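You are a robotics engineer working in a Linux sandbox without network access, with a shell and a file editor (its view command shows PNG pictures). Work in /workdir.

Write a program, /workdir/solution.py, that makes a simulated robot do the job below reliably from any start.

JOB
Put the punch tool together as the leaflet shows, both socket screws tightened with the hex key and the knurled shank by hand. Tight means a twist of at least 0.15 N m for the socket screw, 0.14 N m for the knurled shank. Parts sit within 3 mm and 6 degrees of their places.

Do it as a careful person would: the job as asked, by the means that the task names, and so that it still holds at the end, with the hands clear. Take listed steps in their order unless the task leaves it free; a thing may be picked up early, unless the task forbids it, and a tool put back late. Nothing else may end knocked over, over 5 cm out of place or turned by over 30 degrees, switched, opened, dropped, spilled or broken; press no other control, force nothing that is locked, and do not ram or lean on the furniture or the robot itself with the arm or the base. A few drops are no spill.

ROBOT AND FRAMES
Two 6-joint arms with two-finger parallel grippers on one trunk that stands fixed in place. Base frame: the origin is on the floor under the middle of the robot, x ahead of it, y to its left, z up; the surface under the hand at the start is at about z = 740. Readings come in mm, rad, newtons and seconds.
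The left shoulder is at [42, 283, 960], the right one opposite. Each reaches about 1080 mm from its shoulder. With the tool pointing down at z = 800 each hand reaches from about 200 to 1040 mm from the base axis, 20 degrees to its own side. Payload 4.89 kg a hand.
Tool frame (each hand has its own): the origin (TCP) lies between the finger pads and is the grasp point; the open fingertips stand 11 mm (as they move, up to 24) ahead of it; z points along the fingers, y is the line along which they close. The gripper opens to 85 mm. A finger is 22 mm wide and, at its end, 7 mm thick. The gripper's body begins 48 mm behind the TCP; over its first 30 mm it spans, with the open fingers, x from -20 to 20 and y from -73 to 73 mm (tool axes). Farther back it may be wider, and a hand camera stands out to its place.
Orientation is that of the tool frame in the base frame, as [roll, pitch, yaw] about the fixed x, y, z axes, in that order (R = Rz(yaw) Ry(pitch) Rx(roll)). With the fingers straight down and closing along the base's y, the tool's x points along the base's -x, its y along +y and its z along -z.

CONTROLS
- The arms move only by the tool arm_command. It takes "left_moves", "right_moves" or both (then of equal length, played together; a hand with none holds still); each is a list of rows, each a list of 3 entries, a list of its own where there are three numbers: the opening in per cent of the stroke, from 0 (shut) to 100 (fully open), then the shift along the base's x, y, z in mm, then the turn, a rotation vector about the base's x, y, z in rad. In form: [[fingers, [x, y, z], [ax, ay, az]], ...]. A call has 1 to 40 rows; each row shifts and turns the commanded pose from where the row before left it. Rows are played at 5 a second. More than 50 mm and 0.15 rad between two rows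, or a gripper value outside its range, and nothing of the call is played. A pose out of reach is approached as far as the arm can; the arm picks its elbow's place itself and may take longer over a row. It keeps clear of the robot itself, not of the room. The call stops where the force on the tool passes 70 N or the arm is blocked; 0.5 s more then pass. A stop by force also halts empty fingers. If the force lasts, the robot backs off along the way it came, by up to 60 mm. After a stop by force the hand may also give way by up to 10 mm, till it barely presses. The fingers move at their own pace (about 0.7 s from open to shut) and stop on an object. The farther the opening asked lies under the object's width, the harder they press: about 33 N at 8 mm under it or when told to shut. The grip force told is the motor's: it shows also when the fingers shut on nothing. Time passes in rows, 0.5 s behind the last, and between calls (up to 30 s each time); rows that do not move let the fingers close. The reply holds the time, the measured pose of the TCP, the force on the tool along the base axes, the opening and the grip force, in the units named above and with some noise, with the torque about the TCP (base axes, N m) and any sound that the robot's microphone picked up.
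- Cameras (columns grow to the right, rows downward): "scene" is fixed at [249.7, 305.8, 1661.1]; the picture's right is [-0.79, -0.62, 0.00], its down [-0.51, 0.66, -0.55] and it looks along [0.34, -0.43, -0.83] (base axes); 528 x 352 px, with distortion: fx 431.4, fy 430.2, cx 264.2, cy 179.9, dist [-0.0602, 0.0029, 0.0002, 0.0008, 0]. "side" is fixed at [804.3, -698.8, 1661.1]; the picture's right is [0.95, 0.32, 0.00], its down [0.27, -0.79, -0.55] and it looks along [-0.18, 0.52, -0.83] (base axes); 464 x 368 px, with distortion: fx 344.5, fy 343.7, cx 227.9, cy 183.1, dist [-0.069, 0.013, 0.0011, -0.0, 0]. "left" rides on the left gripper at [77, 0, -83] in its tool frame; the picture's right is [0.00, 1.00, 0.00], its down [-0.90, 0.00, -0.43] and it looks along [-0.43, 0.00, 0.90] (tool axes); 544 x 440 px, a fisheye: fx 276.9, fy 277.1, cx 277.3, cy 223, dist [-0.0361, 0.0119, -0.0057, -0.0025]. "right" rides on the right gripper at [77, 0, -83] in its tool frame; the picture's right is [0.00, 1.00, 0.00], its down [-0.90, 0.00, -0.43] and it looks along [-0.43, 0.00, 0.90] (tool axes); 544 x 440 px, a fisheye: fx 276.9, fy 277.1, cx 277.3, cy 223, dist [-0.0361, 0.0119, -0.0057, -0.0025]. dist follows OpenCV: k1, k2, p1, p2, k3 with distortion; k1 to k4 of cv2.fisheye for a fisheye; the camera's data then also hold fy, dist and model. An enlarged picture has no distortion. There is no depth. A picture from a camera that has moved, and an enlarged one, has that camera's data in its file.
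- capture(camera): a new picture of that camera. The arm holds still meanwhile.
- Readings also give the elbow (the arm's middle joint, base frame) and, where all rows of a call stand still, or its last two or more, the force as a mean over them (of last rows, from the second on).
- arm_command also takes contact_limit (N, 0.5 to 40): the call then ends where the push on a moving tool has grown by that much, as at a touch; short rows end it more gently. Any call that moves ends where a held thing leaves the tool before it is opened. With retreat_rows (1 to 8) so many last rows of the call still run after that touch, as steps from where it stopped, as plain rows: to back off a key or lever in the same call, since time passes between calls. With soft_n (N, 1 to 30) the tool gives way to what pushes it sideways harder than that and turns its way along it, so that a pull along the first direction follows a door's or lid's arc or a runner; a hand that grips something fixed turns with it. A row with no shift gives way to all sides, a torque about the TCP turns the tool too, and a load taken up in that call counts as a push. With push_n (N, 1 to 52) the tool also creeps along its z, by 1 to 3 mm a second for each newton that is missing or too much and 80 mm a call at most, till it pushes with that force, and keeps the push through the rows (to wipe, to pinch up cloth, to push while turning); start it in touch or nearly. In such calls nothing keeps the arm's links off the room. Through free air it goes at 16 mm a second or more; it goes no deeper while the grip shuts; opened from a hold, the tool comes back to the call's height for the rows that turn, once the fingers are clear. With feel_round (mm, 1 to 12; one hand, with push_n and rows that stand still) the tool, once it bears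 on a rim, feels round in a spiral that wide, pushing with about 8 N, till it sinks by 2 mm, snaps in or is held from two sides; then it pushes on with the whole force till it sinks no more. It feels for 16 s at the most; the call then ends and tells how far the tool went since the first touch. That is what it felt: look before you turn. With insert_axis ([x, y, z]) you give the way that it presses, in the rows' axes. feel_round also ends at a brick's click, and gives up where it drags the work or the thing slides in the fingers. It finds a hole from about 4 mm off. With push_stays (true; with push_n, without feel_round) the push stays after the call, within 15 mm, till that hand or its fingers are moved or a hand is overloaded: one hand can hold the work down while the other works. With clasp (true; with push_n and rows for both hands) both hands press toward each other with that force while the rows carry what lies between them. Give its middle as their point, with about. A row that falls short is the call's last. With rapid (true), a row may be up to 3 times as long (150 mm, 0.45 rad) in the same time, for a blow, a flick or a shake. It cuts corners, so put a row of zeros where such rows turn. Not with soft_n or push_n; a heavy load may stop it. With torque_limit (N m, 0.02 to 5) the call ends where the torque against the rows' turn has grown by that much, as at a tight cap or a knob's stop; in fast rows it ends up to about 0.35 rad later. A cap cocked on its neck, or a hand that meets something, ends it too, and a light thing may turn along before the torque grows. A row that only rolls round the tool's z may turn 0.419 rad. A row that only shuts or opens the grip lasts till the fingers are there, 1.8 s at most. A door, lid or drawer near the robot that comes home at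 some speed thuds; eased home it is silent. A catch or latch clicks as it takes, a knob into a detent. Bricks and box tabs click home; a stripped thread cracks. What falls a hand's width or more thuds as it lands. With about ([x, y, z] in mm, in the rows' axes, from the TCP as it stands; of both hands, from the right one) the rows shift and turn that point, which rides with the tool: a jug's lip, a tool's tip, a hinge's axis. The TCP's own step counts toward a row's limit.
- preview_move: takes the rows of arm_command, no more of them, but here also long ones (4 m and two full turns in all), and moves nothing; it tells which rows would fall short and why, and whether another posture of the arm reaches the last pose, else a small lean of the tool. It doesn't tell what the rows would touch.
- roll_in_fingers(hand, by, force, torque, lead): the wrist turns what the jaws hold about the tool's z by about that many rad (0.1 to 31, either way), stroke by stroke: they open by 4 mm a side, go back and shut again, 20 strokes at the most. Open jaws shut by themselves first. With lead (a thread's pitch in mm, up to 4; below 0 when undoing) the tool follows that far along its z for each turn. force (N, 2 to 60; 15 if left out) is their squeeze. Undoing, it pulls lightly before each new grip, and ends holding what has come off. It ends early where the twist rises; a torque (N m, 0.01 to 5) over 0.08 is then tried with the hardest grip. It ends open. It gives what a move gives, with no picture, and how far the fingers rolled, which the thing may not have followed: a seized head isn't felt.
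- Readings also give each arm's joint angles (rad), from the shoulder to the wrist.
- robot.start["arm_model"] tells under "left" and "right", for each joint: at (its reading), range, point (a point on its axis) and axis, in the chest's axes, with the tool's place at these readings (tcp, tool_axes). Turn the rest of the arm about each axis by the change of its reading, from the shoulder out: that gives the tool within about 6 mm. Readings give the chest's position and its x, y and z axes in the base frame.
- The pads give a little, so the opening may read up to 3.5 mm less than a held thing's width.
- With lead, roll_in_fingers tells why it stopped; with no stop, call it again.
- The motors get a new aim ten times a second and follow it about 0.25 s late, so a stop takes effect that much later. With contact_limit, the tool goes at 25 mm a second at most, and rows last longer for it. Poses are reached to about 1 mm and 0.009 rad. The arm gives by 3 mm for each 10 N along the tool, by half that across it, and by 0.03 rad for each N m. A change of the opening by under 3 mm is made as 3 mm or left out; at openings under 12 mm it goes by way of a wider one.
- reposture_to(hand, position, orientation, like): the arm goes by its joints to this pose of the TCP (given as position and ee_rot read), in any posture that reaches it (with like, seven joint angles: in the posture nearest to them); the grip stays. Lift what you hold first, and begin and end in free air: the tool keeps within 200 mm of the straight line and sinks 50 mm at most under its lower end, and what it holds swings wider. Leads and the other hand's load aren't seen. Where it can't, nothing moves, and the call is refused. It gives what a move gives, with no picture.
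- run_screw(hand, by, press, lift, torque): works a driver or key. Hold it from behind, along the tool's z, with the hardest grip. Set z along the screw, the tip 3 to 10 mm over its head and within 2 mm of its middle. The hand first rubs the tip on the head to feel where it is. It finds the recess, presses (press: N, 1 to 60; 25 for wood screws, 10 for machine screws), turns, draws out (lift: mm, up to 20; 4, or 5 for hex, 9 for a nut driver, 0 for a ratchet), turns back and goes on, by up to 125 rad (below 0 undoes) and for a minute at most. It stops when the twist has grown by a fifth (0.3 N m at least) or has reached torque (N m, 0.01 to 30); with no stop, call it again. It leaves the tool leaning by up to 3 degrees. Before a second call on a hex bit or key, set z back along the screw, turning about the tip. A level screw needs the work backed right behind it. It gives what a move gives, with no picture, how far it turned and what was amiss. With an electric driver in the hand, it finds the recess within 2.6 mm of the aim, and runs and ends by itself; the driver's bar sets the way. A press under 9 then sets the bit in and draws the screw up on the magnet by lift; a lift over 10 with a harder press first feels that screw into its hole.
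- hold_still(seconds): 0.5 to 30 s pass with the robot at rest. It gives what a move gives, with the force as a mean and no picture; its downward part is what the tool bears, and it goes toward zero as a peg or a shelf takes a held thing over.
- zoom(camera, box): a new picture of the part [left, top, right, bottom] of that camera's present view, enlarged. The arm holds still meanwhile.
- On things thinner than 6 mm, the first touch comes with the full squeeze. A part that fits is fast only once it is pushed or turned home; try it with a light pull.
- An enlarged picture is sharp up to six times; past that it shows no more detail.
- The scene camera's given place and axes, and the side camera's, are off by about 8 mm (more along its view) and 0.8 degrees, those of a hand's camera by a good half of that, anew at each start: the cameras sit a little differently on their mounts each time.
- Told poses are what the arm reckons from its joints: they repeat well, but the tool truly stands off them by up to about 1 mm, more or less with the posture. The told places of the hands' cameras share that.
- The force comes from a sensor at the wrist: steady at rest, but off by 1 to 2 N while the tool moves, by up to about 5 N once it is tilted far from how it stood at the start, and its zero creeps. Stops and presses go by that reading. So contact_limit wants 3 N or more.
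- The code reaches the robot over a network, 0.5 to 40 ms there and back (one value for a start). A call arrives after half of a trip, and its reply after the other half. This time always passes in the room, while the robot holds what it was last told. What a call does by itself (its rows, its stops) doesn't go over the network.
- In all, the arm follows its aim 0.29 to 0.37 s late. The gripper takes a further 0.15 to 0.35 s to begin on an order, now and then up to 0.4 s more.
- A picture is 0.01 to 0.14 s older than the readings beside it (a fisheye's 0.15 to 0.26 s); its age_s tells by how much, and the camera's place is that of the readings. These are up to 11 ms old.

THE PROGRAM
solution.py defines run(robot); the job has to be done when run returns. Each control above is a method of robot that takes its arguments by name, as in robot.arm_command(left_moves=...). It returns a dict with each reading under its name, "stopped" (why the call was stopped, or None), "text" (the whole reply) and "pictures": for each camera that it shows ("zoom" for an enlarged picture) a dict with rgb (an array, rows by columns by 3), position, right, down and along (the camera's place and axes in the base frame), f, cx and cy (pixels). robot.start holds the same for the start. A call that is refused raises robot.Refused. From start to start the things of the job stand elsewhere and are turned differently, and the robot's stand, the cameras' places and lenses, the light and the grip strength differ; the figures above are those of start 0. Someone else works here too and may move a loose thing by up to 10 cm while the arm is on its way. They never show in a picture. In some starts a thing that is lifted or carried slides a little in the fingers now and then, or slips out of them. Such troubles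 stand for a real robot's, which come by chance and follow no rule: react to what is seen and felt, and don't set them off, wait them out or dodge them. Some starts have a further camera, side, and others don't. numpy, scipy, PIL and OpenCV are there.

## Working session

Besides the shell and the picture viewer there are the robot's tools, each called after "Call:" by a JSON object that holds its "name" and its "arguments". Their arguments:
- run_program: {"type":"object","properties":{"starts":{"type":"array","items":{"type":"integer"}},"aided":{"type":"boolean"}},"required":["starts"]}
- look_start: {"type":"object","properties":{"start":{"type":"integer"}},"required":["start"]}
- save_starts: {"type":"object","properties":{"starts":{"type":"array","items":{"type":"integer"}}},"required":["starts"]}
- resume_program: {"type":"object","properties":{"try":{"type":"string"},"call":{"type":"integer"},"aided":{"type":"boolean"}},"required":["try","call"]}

Start 0 reads:
time_s: 0.0
left_position: [638.5, 207.7, 1014.9]
left_ee_rot: [-3.142, 0.0, 3.142]
left_contact_force: [0.0, 0.0, 0.0]
left_ft_torque: [0.0, 0.0, 0.0]
left_opening: 85.1
left_grip_force: 0.0
left_joint angles: [0.133, 0.298, 0.0, 1.555, 1.854, 1.571, 0.131]
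left_elbow: [183.1, 396.9, 1365.9]
right_position: [607.5, -270.3, 1003.6]
right_ee_rot: [3.142, 0.0, 3.139]
right_contact_force: [0.0, 0.0, 0.0]
right_ft_torque: [0.0, 0.0, 0.0]
right_opening: 85.1
right_grip_force: 0.0
right_joint angles: [0.03, 0.195, 0.0, 1.717, 1.913, 1.571, 0.03]
right_elbow: [142.2, -411.1, 1376.9]
chest position: [-0.0, 0.0, 960.1]
chest axes: [[1.0, -0.0004, 0.0], [0.0004, 1.0, 0.0], [0.0, 0.0, 1.0]]
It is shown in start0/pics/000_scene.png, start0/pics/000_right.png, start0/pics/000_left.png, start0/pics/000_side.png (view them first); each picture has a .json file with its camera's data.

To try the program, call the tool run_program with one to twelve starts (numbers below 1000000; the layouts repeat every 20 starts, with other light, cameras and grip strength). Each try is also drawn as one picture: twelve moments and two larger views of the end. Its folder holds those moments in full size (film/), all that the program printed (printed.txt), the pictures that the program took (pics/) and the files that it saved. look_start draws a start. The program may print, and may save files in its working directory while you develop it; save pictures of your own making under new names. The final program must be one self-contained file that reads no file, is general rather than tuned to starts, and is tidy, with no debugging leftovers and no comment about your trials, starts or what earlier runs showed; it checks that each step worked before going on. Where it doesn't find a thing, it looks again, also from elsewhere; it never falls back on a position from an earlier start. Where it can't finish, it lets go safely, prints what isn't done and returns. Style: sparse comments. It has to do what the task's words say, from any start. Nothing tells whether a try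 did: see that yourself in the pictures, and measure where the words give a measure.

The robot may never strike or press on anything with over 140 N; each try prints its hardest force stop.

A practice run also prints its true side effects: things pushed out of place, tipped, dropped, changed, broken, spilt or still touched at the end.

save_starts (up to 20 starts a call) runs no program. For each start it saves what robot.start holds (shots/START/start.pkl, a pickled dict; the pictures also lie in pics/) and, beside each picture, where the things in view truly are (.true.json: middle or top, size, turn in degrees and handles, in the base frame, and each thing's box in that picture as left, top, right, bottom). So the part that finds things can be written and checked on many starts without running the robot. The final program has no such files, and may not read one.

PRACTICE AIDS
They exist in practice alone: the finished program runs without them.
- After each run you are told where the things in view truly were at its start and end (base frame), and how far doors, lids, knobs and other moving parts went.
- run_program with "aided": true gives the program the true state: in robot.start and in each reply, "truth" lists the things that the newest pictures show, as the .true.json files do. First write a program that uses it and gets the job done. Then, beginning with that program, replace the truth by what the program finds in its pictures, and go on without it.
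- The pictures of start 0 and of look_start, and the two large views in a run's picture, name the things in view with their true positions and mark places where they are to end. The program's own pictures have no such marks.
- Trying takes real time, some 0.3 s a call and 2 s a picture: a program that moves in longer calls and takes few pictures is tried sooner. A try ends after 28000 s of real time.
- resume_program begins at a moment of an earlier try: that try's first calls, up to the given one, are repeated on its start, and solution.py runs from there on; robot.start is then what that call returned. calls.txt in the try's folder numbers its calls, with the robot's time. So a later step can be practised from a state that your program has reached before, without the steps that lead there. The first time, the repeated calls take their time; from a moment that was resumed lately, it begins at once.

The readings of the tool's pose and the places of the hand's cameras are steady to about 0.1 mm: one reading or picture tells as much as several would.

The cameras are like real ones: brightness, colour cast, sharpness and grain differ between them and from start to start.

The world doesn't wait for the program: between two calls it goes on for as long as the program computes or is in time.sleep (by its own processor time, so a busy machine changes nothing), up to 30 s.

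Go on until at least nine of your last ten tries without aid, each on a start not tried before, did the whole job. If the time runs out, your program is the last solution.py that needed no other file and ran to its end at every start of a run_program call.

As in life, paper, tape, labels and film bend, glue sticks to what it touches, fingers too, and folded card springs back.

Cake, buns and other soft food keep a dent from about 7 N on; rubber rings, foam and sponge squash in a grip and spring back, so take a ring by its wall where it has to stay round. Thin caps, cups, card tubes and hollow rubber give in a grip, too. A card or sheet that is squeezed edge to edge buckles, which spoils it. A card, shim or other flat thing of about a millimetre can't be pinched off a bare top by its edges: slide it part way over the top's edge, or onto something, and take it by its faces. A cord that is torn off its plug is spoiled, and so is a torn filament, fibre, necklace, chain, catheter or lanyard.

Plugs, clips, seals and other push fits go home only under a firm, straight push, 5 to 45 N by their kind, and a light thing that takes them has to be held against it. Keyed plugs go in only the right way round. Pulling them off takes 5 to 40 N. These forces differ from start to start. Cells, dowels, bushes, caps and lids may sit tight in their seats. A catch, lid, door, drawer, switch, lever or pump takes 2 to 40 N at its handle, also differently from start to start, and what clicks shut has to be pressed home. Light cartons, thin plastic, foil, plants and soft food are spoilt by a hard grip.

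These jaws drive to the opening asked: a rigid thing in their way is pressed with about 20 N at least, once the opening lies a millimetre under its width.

```bash
cd /workdir; ls -laR . | head -50; cat start0/pics/*.json; nproc; free -g
```

```text
.:
total 16
drwxr-xr-x  4 agent agent 4096 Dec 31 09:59 .
drwxr-xr-x 22 root  root  4096 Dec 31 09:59 ..
drwxr-xr-x  2 agent agent 4096 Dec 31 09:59 pics
drwxr-xr-x  3 agent agent 4096 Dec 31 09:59 start0

./pics:
total 8
drwxr-xr-x 2 agent agent 4096 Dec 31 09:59 .
drwxr-xr-x 4 agent agent 4096 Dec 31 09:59 ..

./start0:
total 12
drwxr-xr-x 3 agent agent 4096 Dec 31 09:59 .
drwxr-xr-x 4 agent agent 4096 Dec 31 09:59 ..
drwxr-xr-x 2 agent agent 4096 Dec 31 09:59 pics

./start0/pics:
total 1304
drwxr-xr-x 2 agent agent   4096 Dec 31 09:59 .
drwxr-xr-x 3 agent agent   4096 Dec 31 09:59 ..
-rw-r--r-- 1 agent agent    270 Jan  1  1970 000_left.json
-rw-r--r-- 1 agent agent 378467 Jan  1  1970 000_left.png
-rw-r--r-- 1 agent agent    273 Jan  1  1970 000_right.json
-rw-r--r-- 1 agent agent 325126 Jan  1  1970 000_right.png
-rw-r--r-- 1 agent agent    274 Jan  1  1970 000_scene.json
-rw-r--r-- 1 agent agent 319757 Jan  1  1970 000_scene.png
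-rw-r--r-- 1 agent agent    268 Jan  1  1970 000_side.json
-rw-r--r-- 1 agent agent 276580 Jan  1  1970 000_side.png
{"position": [562.6, 209.1, 1097.8], "right": [0.0001, 1.0, -0.0023], "down": [0.9031, 0.001, 0.4294], "along": [0.4294, -0.0021, -0.9031], "f": 276.9, "cx": 277.3, "cy": 223.0, "fy": 277.1, "dist": [-0.0361, 0.0119, -0.0057, -0.0025], "model": "fisheye", "age_s": 0.19}{"position": [531.0, -270.2, 1086.6], "right": [0.0005, 1.0, -0.0025], "down": [0.9027, 0.0006, 0.4303], "along": [0.4303, -0.0025, -0.9027], "f": 276.9, "cx": 277.3, "cy": 223.0, "fy": 277.1, "dist": [-0.0361, 0.0119, -0.0057, -0.0025], "model": "fisheye", "age_s": 0.244}{"position": [249.7, 305.8, 1661.1], "right": [-0.7874, -0.6165, 0.0], "down": [-0.5148, 0.6575, -0.5502], "along": [0.3392, -0.4332, -0.835], "f": 431.4, "cx": 264.2, "cy": 179.9, "fy": 430.2, "dist": [-0.0602, 0.0029, 0.0002, 0.0008, 0], "model": "radial", "age_s": 0.104}{"position": [804.3, -698.8, 1661.1], "right": [0.947, 0.3212, 0.0], "down": [0.2674, -0.7883, -0.5542], "along": [-0.178, 0.5248, -0.8324], "f": 344.5, "cx": 227.9, "cy": 183.1, "fy": 343.7, "dist": [-0.069, 0.013, 0.0011, -0.0, 0], "model": "radial", "age_s": 0.097}2
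               total        used        free      shared  buff/cache   available
Mem:               3           0           3           0           0           3
Swap:              0           0           0
```

View /workdir/start0/pics/000_scene.png

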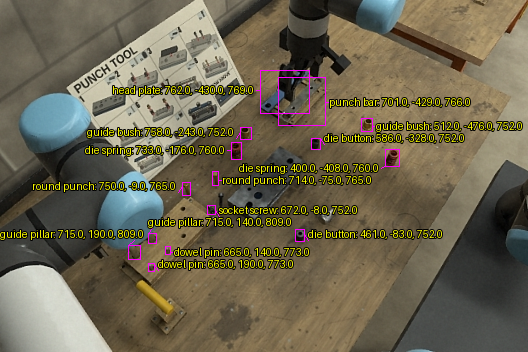

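View /workdir/start0/pics/000_right.png

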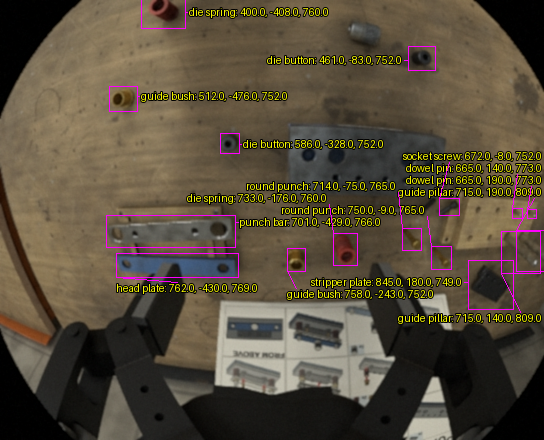

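View /workdir/start0/pics/000_left.png

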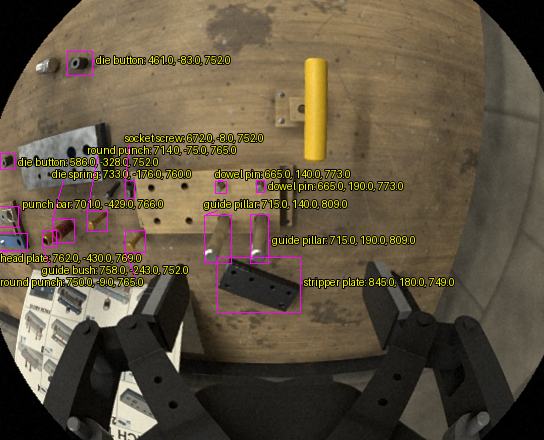

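View /workdir/start0/pics/000_side.png

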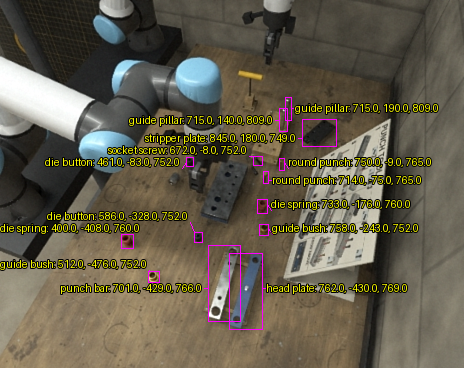

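Call:
{"name": "save_starts", "arguments": {"starts": [0,1,2,3,4,5,6,7,8,9,10,11,12,13,14,15,16,17,18,19]}}

```text
shots/0: start.pkl, pics/000_scene.true.json, pics/000_right.true.json, pics/000_left.true.json, pics/000_side.true.json
shots/1: start.pkl, pics/000_scene.true.json, pics/000_right.true.json, pics/000_left.true.json, pics/000_side.true.json
shots/2: start.pkl, pics/000_scene.true.json, pics/000_right.true.json, pics/000_left.true.json, pics/000_side.true.json
shots/3: start.pkl, pics/000_scene.true.json, pics/000_right.true.json, pics/000_left.true.json, pics/000_side.true.json
shots/4: start.pkl, pics/000_scene.true.json, pics/000_right.true.json, pics/000_left.true.json, pics/000_side.true.json
shots/5: start.pkl, pics/000_scene.true.json, pics/000_right.true.json, pics/000_left.true.json, pics/000_side.true.json
shots/6: start.pkl, pics/000_scene.true.json, pics/000_right.true.json, pics/000_left.true.json, pics/000_side.true.json
shots/7: start.pkl, pics/000_scene.true.json, pics/000_right.true.json, pics/000_left.true.json, pics/000_side.true.json
shots/8: start.pkl, pics/000_scene.true.json, pics/000_right.true.json, pics/000_left.true.json, pics/000_side.true.json
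shots/9: start.pkl, pics/000_scene.true.json, pics/000_right.true.json, pics/000_left.true.json, pics/000_side.true.json
shots/10: start.pkl, pics/000_scene.true.json, pics/000_right.true.json, pics/000_left.true.json, pics/000_side.true.json
shots/11: start.pkl, pics/000_scene.true.json, pics/000_right.true.json, pics/000_left.true.json, pics/000_side.true.json
shots/12: start.pkl, pics/000_scene.true.json, pics/000_right.true.json, pics/000_left.true.json, pics/000_side.true.json
shots/13: start.pkl, pics/000_scene.true.json, pics/000_right.true.json, pics/000_left.true.json, pics/000_side.true.json
shots/14: start.pkl, pics/000_scene.true.json, pics/000_right.true.json, pics/000_left.true.json, pics/000_side.true.json
shots/15: start.pkl, pics/000_scene.true.json, pics/000_right.true.json, pics/000_left.true.json, pics/000_side.true.json
shots/16: start.pkl, pics/000_scene.true.json, pics/000_right.true.json, pics/000_left.true.json, pics/000_side.true.json
shots/17: start.pkl, pics/000_scene.true.json, pics/000_right.true.json, pics/000_left.true.json, pics/000_side.true.json
shots/18: start.pkl, pics/000_scene.true.json, pics/000_right.true.json, pics/000_left.true.json, pics/000_side.true.json
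shots/19: start.pkl, pics/000_scene.true.json, pics/000_right.true.json, pics/000_left.true.json, pics/000_side.true.json
```

```bash
cd /workdir; ls -R shots | head -40; cat shots/0/pics/*scene*.true.json; python3 -c "
import pickle
d=pickle.load(open('shots/0/start.pkl','rb'))
for k,v in d.items():
    if k!='pictures': print(k,v)
"; python3 -c "import cv2,scipy,numpy,sys;print(cv2.__version__,scipy.__version__,numpy.__version__,sys.version)"; pip list 2>/dev/null; which gcc g++ cc
```

```text
shots:
0
1
10
11
12
13
14
15
16
17
18
19
2
3
4
5
6
7
8
9

shots/0:
pics
start.pkl

shots/0/pics:
000_left.json
000_left.png
000_left.true.json
000_right.json
000_right.png
000_right.true.json
000_scene.json
000_scene.png
000_scene.true.json
000_side.json
000_side.png
000_side.true.json

{"time_s": 0.0, "things": [{"name": "stripper plate", "centre": [845.0, 180.0, 749.0], "size": [124.0, 54.0, 19.0], "yaw": 64.0, "tilt": 0, "foot_top_z": [740.0, 759.0]}, {"name": "punch bar", "centre": [701.0, -429.0, 766.0], "size": [200.0, 30.0, 12.0], "yaw": -87.0, "tilt": 0, "foot_top_z": [760.0, 772.0], "box": [278, 77, 325, 125]}, {"name": "head plate", "centre": [762.0, -430.0, 769.0], "size": [200.0, 30.0, 19.0], "yaw": -90.0, "tilt": 0, "foot_top_z": [760.0, 779.0], "box": [260, 70, 309, 113]}, {"name": "guide pillar", "centre": [715.0, 190.0, 809.0], "size": [16.0, 16.0, 110.0], "yaw": -90.0, "tilt": 0, "foot_top_z": [754.0, 864.0], "box": [128, 245, 140, 259]}, {"name": "dowel pin", "centre": [665.0, 190.0, 773.0], "size": [8.0, 8.0, 38.0], "yaw": -90.0, "tilt": 0, "foot_top_z": [754.0, 792.0], "box": [148, 263, 154, 271]}, {"name": "die button", "centre": [461.0, -83.0, 752.0], "size": [20.0, 20.0, 24.0], "yaw": 170.0, "tilt": 0, "foot_top_z": [740.0, 764.0], "box": [295, 229, 304,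 241]}, {"name": "die spring", "centre": [400.0, -408.0, 760.0], "size": [26.0, 26.0, 41.0], "yaw": 86.0, "tilt": 0, "foot_top_z": [740.0, 781.0], "box": [385, 149, 399, 166]}, {"name": "guide bush", "centre": [758.0, -243.0, 752.0], "size": [28.0, 28.0, 24.0], "yaw": -33.0, "tilt": 0, "foot_top_z": [740.0, 764.0], "box": [240, 127, 251, 139]}, {"name": "round punch", "centre": [750.0, -9.0, 765.0], "size": [14.0, 14.0, 50.0], "yaw": -62.0, "tilt": 0, "foot_top_z": [740.0, 790.0], "box": [182, 182, 190, 195]}, {"name": "guide pillar", "centre": [715.0, 140.0, 809.0], "size": [16.0, 16.0, 110.0], "yaw": -90.0, "tilt": 0, "foot_top_z": [754.0, 864.0], "box": [148, 233, 156, 243]}, {"name": "dowel pin", "centre": [665.0, 140.0, 773.0], "size": [8.0, 8.0, 38.0], "yaw": -90.0, "tilt": 0, "foot_top_z": [754.0, 792.0], "box": [165, 246, 170, 254]}, {"name": "die button", "centre": [586.0, -328.0, 752.0], "size": [20.0, 20.0, 24.0], "yaw": -8.0, "tilt": 0, "foot_top_z": [740.0, 764.0], "box": [311, 138, 320, 149]}, {"name": "die spring", "centre": [733.0, -176.0, 760.0], "size": [26.0, 26.0, 41.0], "yaw": -19.0, "tilt": 0, "foot_top_z": [740.0, 781.0], "box": [231, 142, 241, 159]}, {"name": "guide bush", "centre": [512.0, -476.0, 752.0], "size": [28.0, 28.0, 24.0], "yaw": 11.0, "tilt": 0, "foot_top_z": [740.0, 764.0], "box": [361, 118, 372, 131]}, {"name": "round punch", "centre": [714.0, -75.0, 765.0], "size": [14.0, 14.0, 50.0], "yaw": 80.0, "tilt": 0, "foot_top_z": [740.0, 790.0], "box": [212, 171, 218, 185]}, {"name": "socket screw", "centre": [672.0, -8.0, 752.0], "size": [13.0, 13.0, 35.0], "yaw": -69.0, "tilt": 56, "foot_top_z": [735.0, 769.0], "box": [207, 205, 215, 214]}]}stopped None
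text time_s: 0.0
left_position: [638.5, 207.7, 1014.9]
left_ee_rot: [-3.142, 0.0, 3.142]
left_contact_force: [0.0, 0.0, 0.0]
left_ft_torque: [0.0, 0.0, 0.0]
left_opening: 85.1
left_grip_force: 0.0
left_joint angles: [0.133, 0.298, 0.0, 1.555, 1.854, 1.571, 0.131]
left_elbow: [183.1, 396.9, 1365.9]
right_position: [607.5, -270.3, 1003.6]
right_ee_rot: [3.142, 0.0, 3.139]
right_contact_force: [0.0, 0.0, 0.0]
right_ft_torque: [0.0, 0.0, 0.0]
right_opening: 85.1
right_grip_force: 0.0
right_joint angles: [0.03, 0.195, 0.0, 1.717, 1.913, 1.571, 0.03]
right_elbow: [142.2, -411.1, 1376.9]
chest position: [-0.0, 0.0, 960.1]
chest axes: [[1.0, -0.0004, 0.0], [0.0004, 1.0, 0.0], [0.0, 0.0, 1.0]]
time_s 0.0
left_position [638.5, 207.7, 1014.9]
left_ee_rot [-3.142, 0.0, 3.142]
left_contact_force [0.0, 0.0, 0.0]
left_ft_torque [0.0, 0.0, 0.0]
left_opening 85.1
left_grip_force 0.0
left_joint angles [0.133, 0.298, 0.0, 1.555, 1.854, 1.571, 0.131]
left_elbow [183.1, 396.9, 1365.9]
right_position [607.5, -270.3, 1003.6]
right_ee_rot [3.142, 0.0, 3.139]
right_contact_force [0.0, 0.0, 0.0]
right_ft_torque [0.0, 0.0, 0.0]
right_opening 85.1
right_grip_force 0.0
right_joint angles [0.03, 0.195, 0.0, 1.717, 1.913, 1.571, 0.03]
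right_elbow [142.2, -411.1, 1376.9]
chest position [-0.0, 0.0, 960.1]
chest axes [[1.0, -0.0004, 0.0], [0.0004, 1.0, 0.0], [0.0, 0.0, 1.0]]
arm_model {'left': {'at': [0.13195, 0.2981, 0.0, 1.55579, 1.85371, 1.5708, 0.1316], 'range': [[-2.96706, 2.96706], [-1.65806, 1.95477], [0.0, 0.0], [0.03491, 2.86234], [-1.15192, 4.76475], [-2.96706, 2.96706], [-3.05433, 3.05433]], 'point': [[60.0, 420.0, 0.0], [41.9, 283.2, 0.0], [41.9, 283.2, 0.0], [182.8, 396.6, 406.3], [556.0, 347.1, 296.8], [539.3, 221.2, 296.8], [638.4, 208.1, 196.7]], 'axis': [[0.0, 0.0, -1.0], [0.1315, 0.9913, 0.0], [0.0, 0.0, 0.0], [0.1315, 0.9913, 0.0], [-0.1315, -0.9913, 0.0], [0.9913, -0.1315, -0.0002], [0.0002, 0.0, 1.0]], 'slides': [False, False, False, False, False, False, False], 'tcp': [638.3, 208.1, 54.7], 'tool_axes': [[-1.0, 0.0004, 0.0002], [0.0004, 1.0, 0.0], [-0.0002, 0.0, -1.0]]}, 'right': {'at': [0.0295, 0.19513, 0.0, 1.71758, 1.91323, 1.57132, 0.03019], 'range': [[-2.96706, 2.96706], [-1.65806, 1.95477], [0.0, 0.0], [0.03491, 2.86234], [-1.15192, 4.76475], [-2.96706, 2.96706], [-3.05433, 3.05433]], 'point': [[60.0, -420.0, 0.0], [55.9, -282.1, 0.0], [55.9, -282.1, 0.0], [142.1, -410.6, 416.9], [511.3, -399.7, 285.6], [507.6, -272.8, 285.6], [607.6, -269.9, 185.6]], 'axis': [[0.0, 0.0, 1.0], [-0.0294, 0.9996, 0.0], [0.0, 0.0, 0.0], [-0.0294, 0.9996, 0.0], [0.0294, -0.9996, 0.0], [-0.9996, -0.0294, -0.0006], [0.0006, -0.0005, -1.0]], 'slides': [False, False, False, False, False, False, False], 'tcp': [607.7, -269.9, 43.6], 'tool_axes': [[-1.0, 0.0007, -0.0006], [0.0007, 1.0, -0.0005], [0.0006, -0.0005, -1.0]]}}
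4.12.0 1.16.1 2.3.5 3.13.15 (main, Aug  5 2026, 12:25:43) [GCC 15.3.0]which: no gcc in (/usr/local/sbin:/usr/local/bin:/usr/sbin:/usr/bin:/sbin:/bin)
which: no g++ in (/usr/local/sbin:/usr/local/bin:/usr/sbin:/usr/bin:/sbin:/bin)
which: no cc in (/usr/local/sbin:/usr/local/bin:/usr/sbin:/usr/bin:/sbin:/bin)
```

```bash
cd /workdir; python3 -c "
import pkgutil
print(sorted(m.name for m in pkgutil.iter_modules() if 'site-packages' in str(m.module_finder)))
"
cat > sheet.py <<'E'
import cv2,numpy as np,sys
def sheet(files,cols,out,scale=1,label=True):
    ims=[cv2.imread(f) if isinstance(f,str) else f for f in files]
    h=max(i.shape[0] for i in ims if i is not None);w=max(i.shape[1] for i in ims if i is not None)
    rows=(len(ims)+cols-1)//cols
    S=np.zeros((rows*h,cols*w,3),np.uint8)
    for k,i in enumerate(ims):
        if i is None: continue
        S[k//cols*h:k//cols*h+i.shape[0],k%cols*w:k%cols*w+i.shape[1]]=i
        if label and isinstance(files[k],str): cv2.putText(S,files[k][-32:],(k%cols*w+2,k//cols*h+14),0,0.5,(0,255,255),1)
    if scale!=1: S=cv2.resize(S,None,fx=scale,fy=scale,interpolation=cv2.INTER_AREA if scale<1 else cv2.INTER_CUBIC)
    cv2.imwrite(out,S)
if __name__=='__main__':
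    sheet(sys.argv[4:],int(sys.argv[2]),sys.argv[1],float(sys.argv[3]))
E
python3 sheet.py /tmp/a.png 3 1 shots/{0,1,2,3,4,5,6,7,8}/pics/000_scene.png
python3 sheet.py /tmp/b.png 3 1 shots/{9,10,11,12,13,14,15,16,17,18,19}/pics/000_scene.png
python3 - <<'E'
import json,glob
for s in range(3):
    seen={}
    for f in glob.glob(f'shots/{s}/pics/*.true.json'):
        for t in json.load(open(f))['things']:
            t.pop('box',None); seen[(t['name'],tuple(t['centre']))]=t
    print(s)
    for k in sorted(seen): print('  ',list(seen[k].values()))
E
```

```text
['OpenGL', 'PIL', 'absl', 'etils', 'fsspec', 'glfw', 'importlib_resources', 'mujoco', 'numpy', 'scipy', 'typing_extensions', 'zipp']
0
   ['die button', [461.0, -83.0, 752.0], [20.0, 20.0, 24.0], 170.0, 0, [740.0, 764.0]]
   ['die button', [586.0, -328.0, 752.0], [20.0, 20.0, 24.0], -8.0, 0, [740.0, 764.0]]
   ['die spring', [400.0, -408.0, 760.0], [26.0, 26.0, 41.0], 86.0, 0, [740.0, 781.0]]
   ['die spring', [733.0, -176.0, 760.0], [26.0, 26.0, 41.0], -19.0, 0, [740.0, 781.0]]
   ['dowel pin', [665.0, 140.0, 773.0], [8.0, 8.0, 38.0], -90.0, 0, [754.0, 792.0]]
   ['dowel pin', [665.0, 190.0, 773.0], [8.0, 8.0, 38.0], -90.0, 0, [754.0, 792.0]]
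   ['guide bush', [512.0, -476.0, 752.0], [28.0, 28.0, 24.0], 11.0, 0, [740.0, 764.0]]
   ['guide bush', [758.0, -243.0, 752.0], [28.0, 28.0, 24.0], -33.0, 0, [740.0, 764.0]]
   ['guide pillar', [715.0, 140.0, 809.0], [16.0, 16.0, 110.0], -90.0, 0, [754.0, 864.0]]
   ['guide pillar', [715.0, 190.0, 809.0], [16.0, 16.0, 110.0], -90.0, 0, [754.0, 864.0]]
   ['head plate', [762.0, -430.0, 769.0], [200.0, 30.0, 19.0], -90.0, 0, [760.0, 779.0]]
   ['punch bar', [701.0, -429.0, 766.0], [200.0, 30.0, 12.0], -87.0, 0, [760.0, 772.0]]
   ['round punch', [714.0, -75.0, 765.0], [14.0, 14.0, 50.0], 80.0, 0, [740.0, 790.0]]
   ['round punch', [750.0, -9.0, 765.0], [14.0, 14.0, 50.0], -62.0, 0, [740.0, 790.0]]
   ['socket screw', [672.0, -8.0, 752.0], [13.0, 13.0, 35.0], -69.0, 56, [735.0, 769.0]]
   ['stripper plate', [845.0, 180.0, 749.0], [124.0, 54.0, 19.0], 64.0, 0, [740.0, 759.0]]
1
   ['die button', [629.0, -358.0, 752.0], [20.0, 20.0, 24.0], 168.0, 0, [740.0, 764.0]]
   ['die button', [750.0, -133.0, 752.0], [20.0, 20.0, 24.0], -142.0, 0, [740.0, 764.0]]
   ['die spring', [513.0, -3.0, 760.0], [26.0, 26.0, 41.0], 127.0, 0, [740.0, 781.0]]
   ['die spring', [575.0, -215.0, 760.0], [26.0, 26.0, 41.0], -53.0, 0, [740.0, 781.0]]
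   ['dowel pin', [665.0, 240.0, 773.0], [8.0, 8.0, 38.0], -90.0, 0, [754.0, 792.0]]
   ['dowel pin', [665.0, 290.0, 773.0], [8.0, 8.0, 38.0], -90.0, 0, [754.0, 792.0]]
   ['guide bush', [476.0, -264.0, 752.0], [28.0, 28.0, 24.0], 63.0, 0, [740.0, 764.0]]
   ['guide bush', [727.0, -484.0, 752.0], [28.0, 28.0, 24.0], -55.0, 0, [740.0, 764.0]]
   ['guide pillar', [715.0, 240.0, 809.0], [16.0, 16.0, 110.0], -90.0, 0, [754.0, 864.0]]
   ['guide pillar', [715.0, 290.0, 809.0], [16.0, 16.0, 110.0], -90.0, 0, [754.0, 864.0]]
   ['head plate', [762.0, -330.0, 769.0], [200.0, 30.0, 19.0], -90.0, 0, [760.0, 779.0]]
   ['punch bar', [707.0, -332.0, 766.0], [200.0, 30.0, 12.0], -89.0, 0, [760.0, 772.0]]
   ['round punch', [733.0, 23.0, 765.0], [14.0, 14.0, 50.0], 10.0, 0, [740.0, 790.0]]
   ['round punch', [779.0, 180.0, 765.0], [14.0, 14.0, 50.0], 102.0, 0, [740.0, 790.0]]
   ['socket screw', [665.0, 190.0, 771.0], [13.0, 13.0, 35.0], -90.0, 0, [754.0, 789.0]]
   ['stripper plate', [462.0, 169.0, 749.0], [124.0, 54.0, 19.0], 39.0, 0, [740.0, 759.0]]
2
   ['die button', [561.0, -433.0, 752.0], [20.0, 20.0, 24.0], 85.0, 0, [740.0, 764.0]]
   ['die button', [595.0, -312.0, 752.0], [20.0, 20.0, 24.0], 54.0, 0, [740.0, 764.0]]
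   ['die spring', [702.0, -197.0, 760.0], [26.0, 26.0, 41.0], -47.0, 0, [740.0, 781.0]]
   ['die spring', [754.0, -145.0, 760.0], [26.0, 26.0, 41.0], -45.0, 0, [740.0, 781.0]]
   ['dowel pin', [665.0, 140.0, 773.0], [8.0, 8.0, 38.0], -90.0, 0, [754.0, 792.0]]
   ['dowel pin', [665.0, 190.0, 773.0], [8.0, 8.0, 38.0], -90.0, 0, [754.0, 792.0]]
   ['guide bush', [435.0, -414.0, 752.0], [28.0, 28.0, 24.0], -83.0, 0, [740.0, 764.0]]
   ['guide bush', [465.0, -178.0, 752.0], [28.0, 28.0, 24.0], 18.0, 0, [740.0, 764.0]]
   ['guide pillar', [715.0, 140.0, 809.0], [16.0, 16.0, 110.0], -90.0, 0, [754.0, 864.0]]
   ['guide pillar', [715.0, 190.0, 809.0], [16.0, 16.0, 110.0], -90.0, 0, [754.0, 864.0]]
   ['head plate', [753.0, -431.0, 769.0], [200.0, 30.0, 19.0], -87.0, 0, [760.0, 779.0]]
   ['punch bar', [698.0, -430.0, 766.0], [200.0, 30.0, 12.0], -90.0, 0, [760.0, 772.0]]
   ['round punch', [798.0, -46.0, 765.0], [14.0, 14.0, 50.0], 146.0, 0, [740.0, 790.0]]
   ['round punch', [798.0, 58.0, 765.0], [14.0, 14.0, 50.0], 42.0, 0, [740.0, 790.0]]
   ['socket screw', [670.0, 7.0, 757.0], [13.0, 13.0, 35.0], -125.0, 83, [747.0, 767.0]]
   ['stripper plate', [441.0, 2.0, 749.0], [124.0, 54.0, 19.0], 149.0, 0, [740.0, 759.0]]
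```

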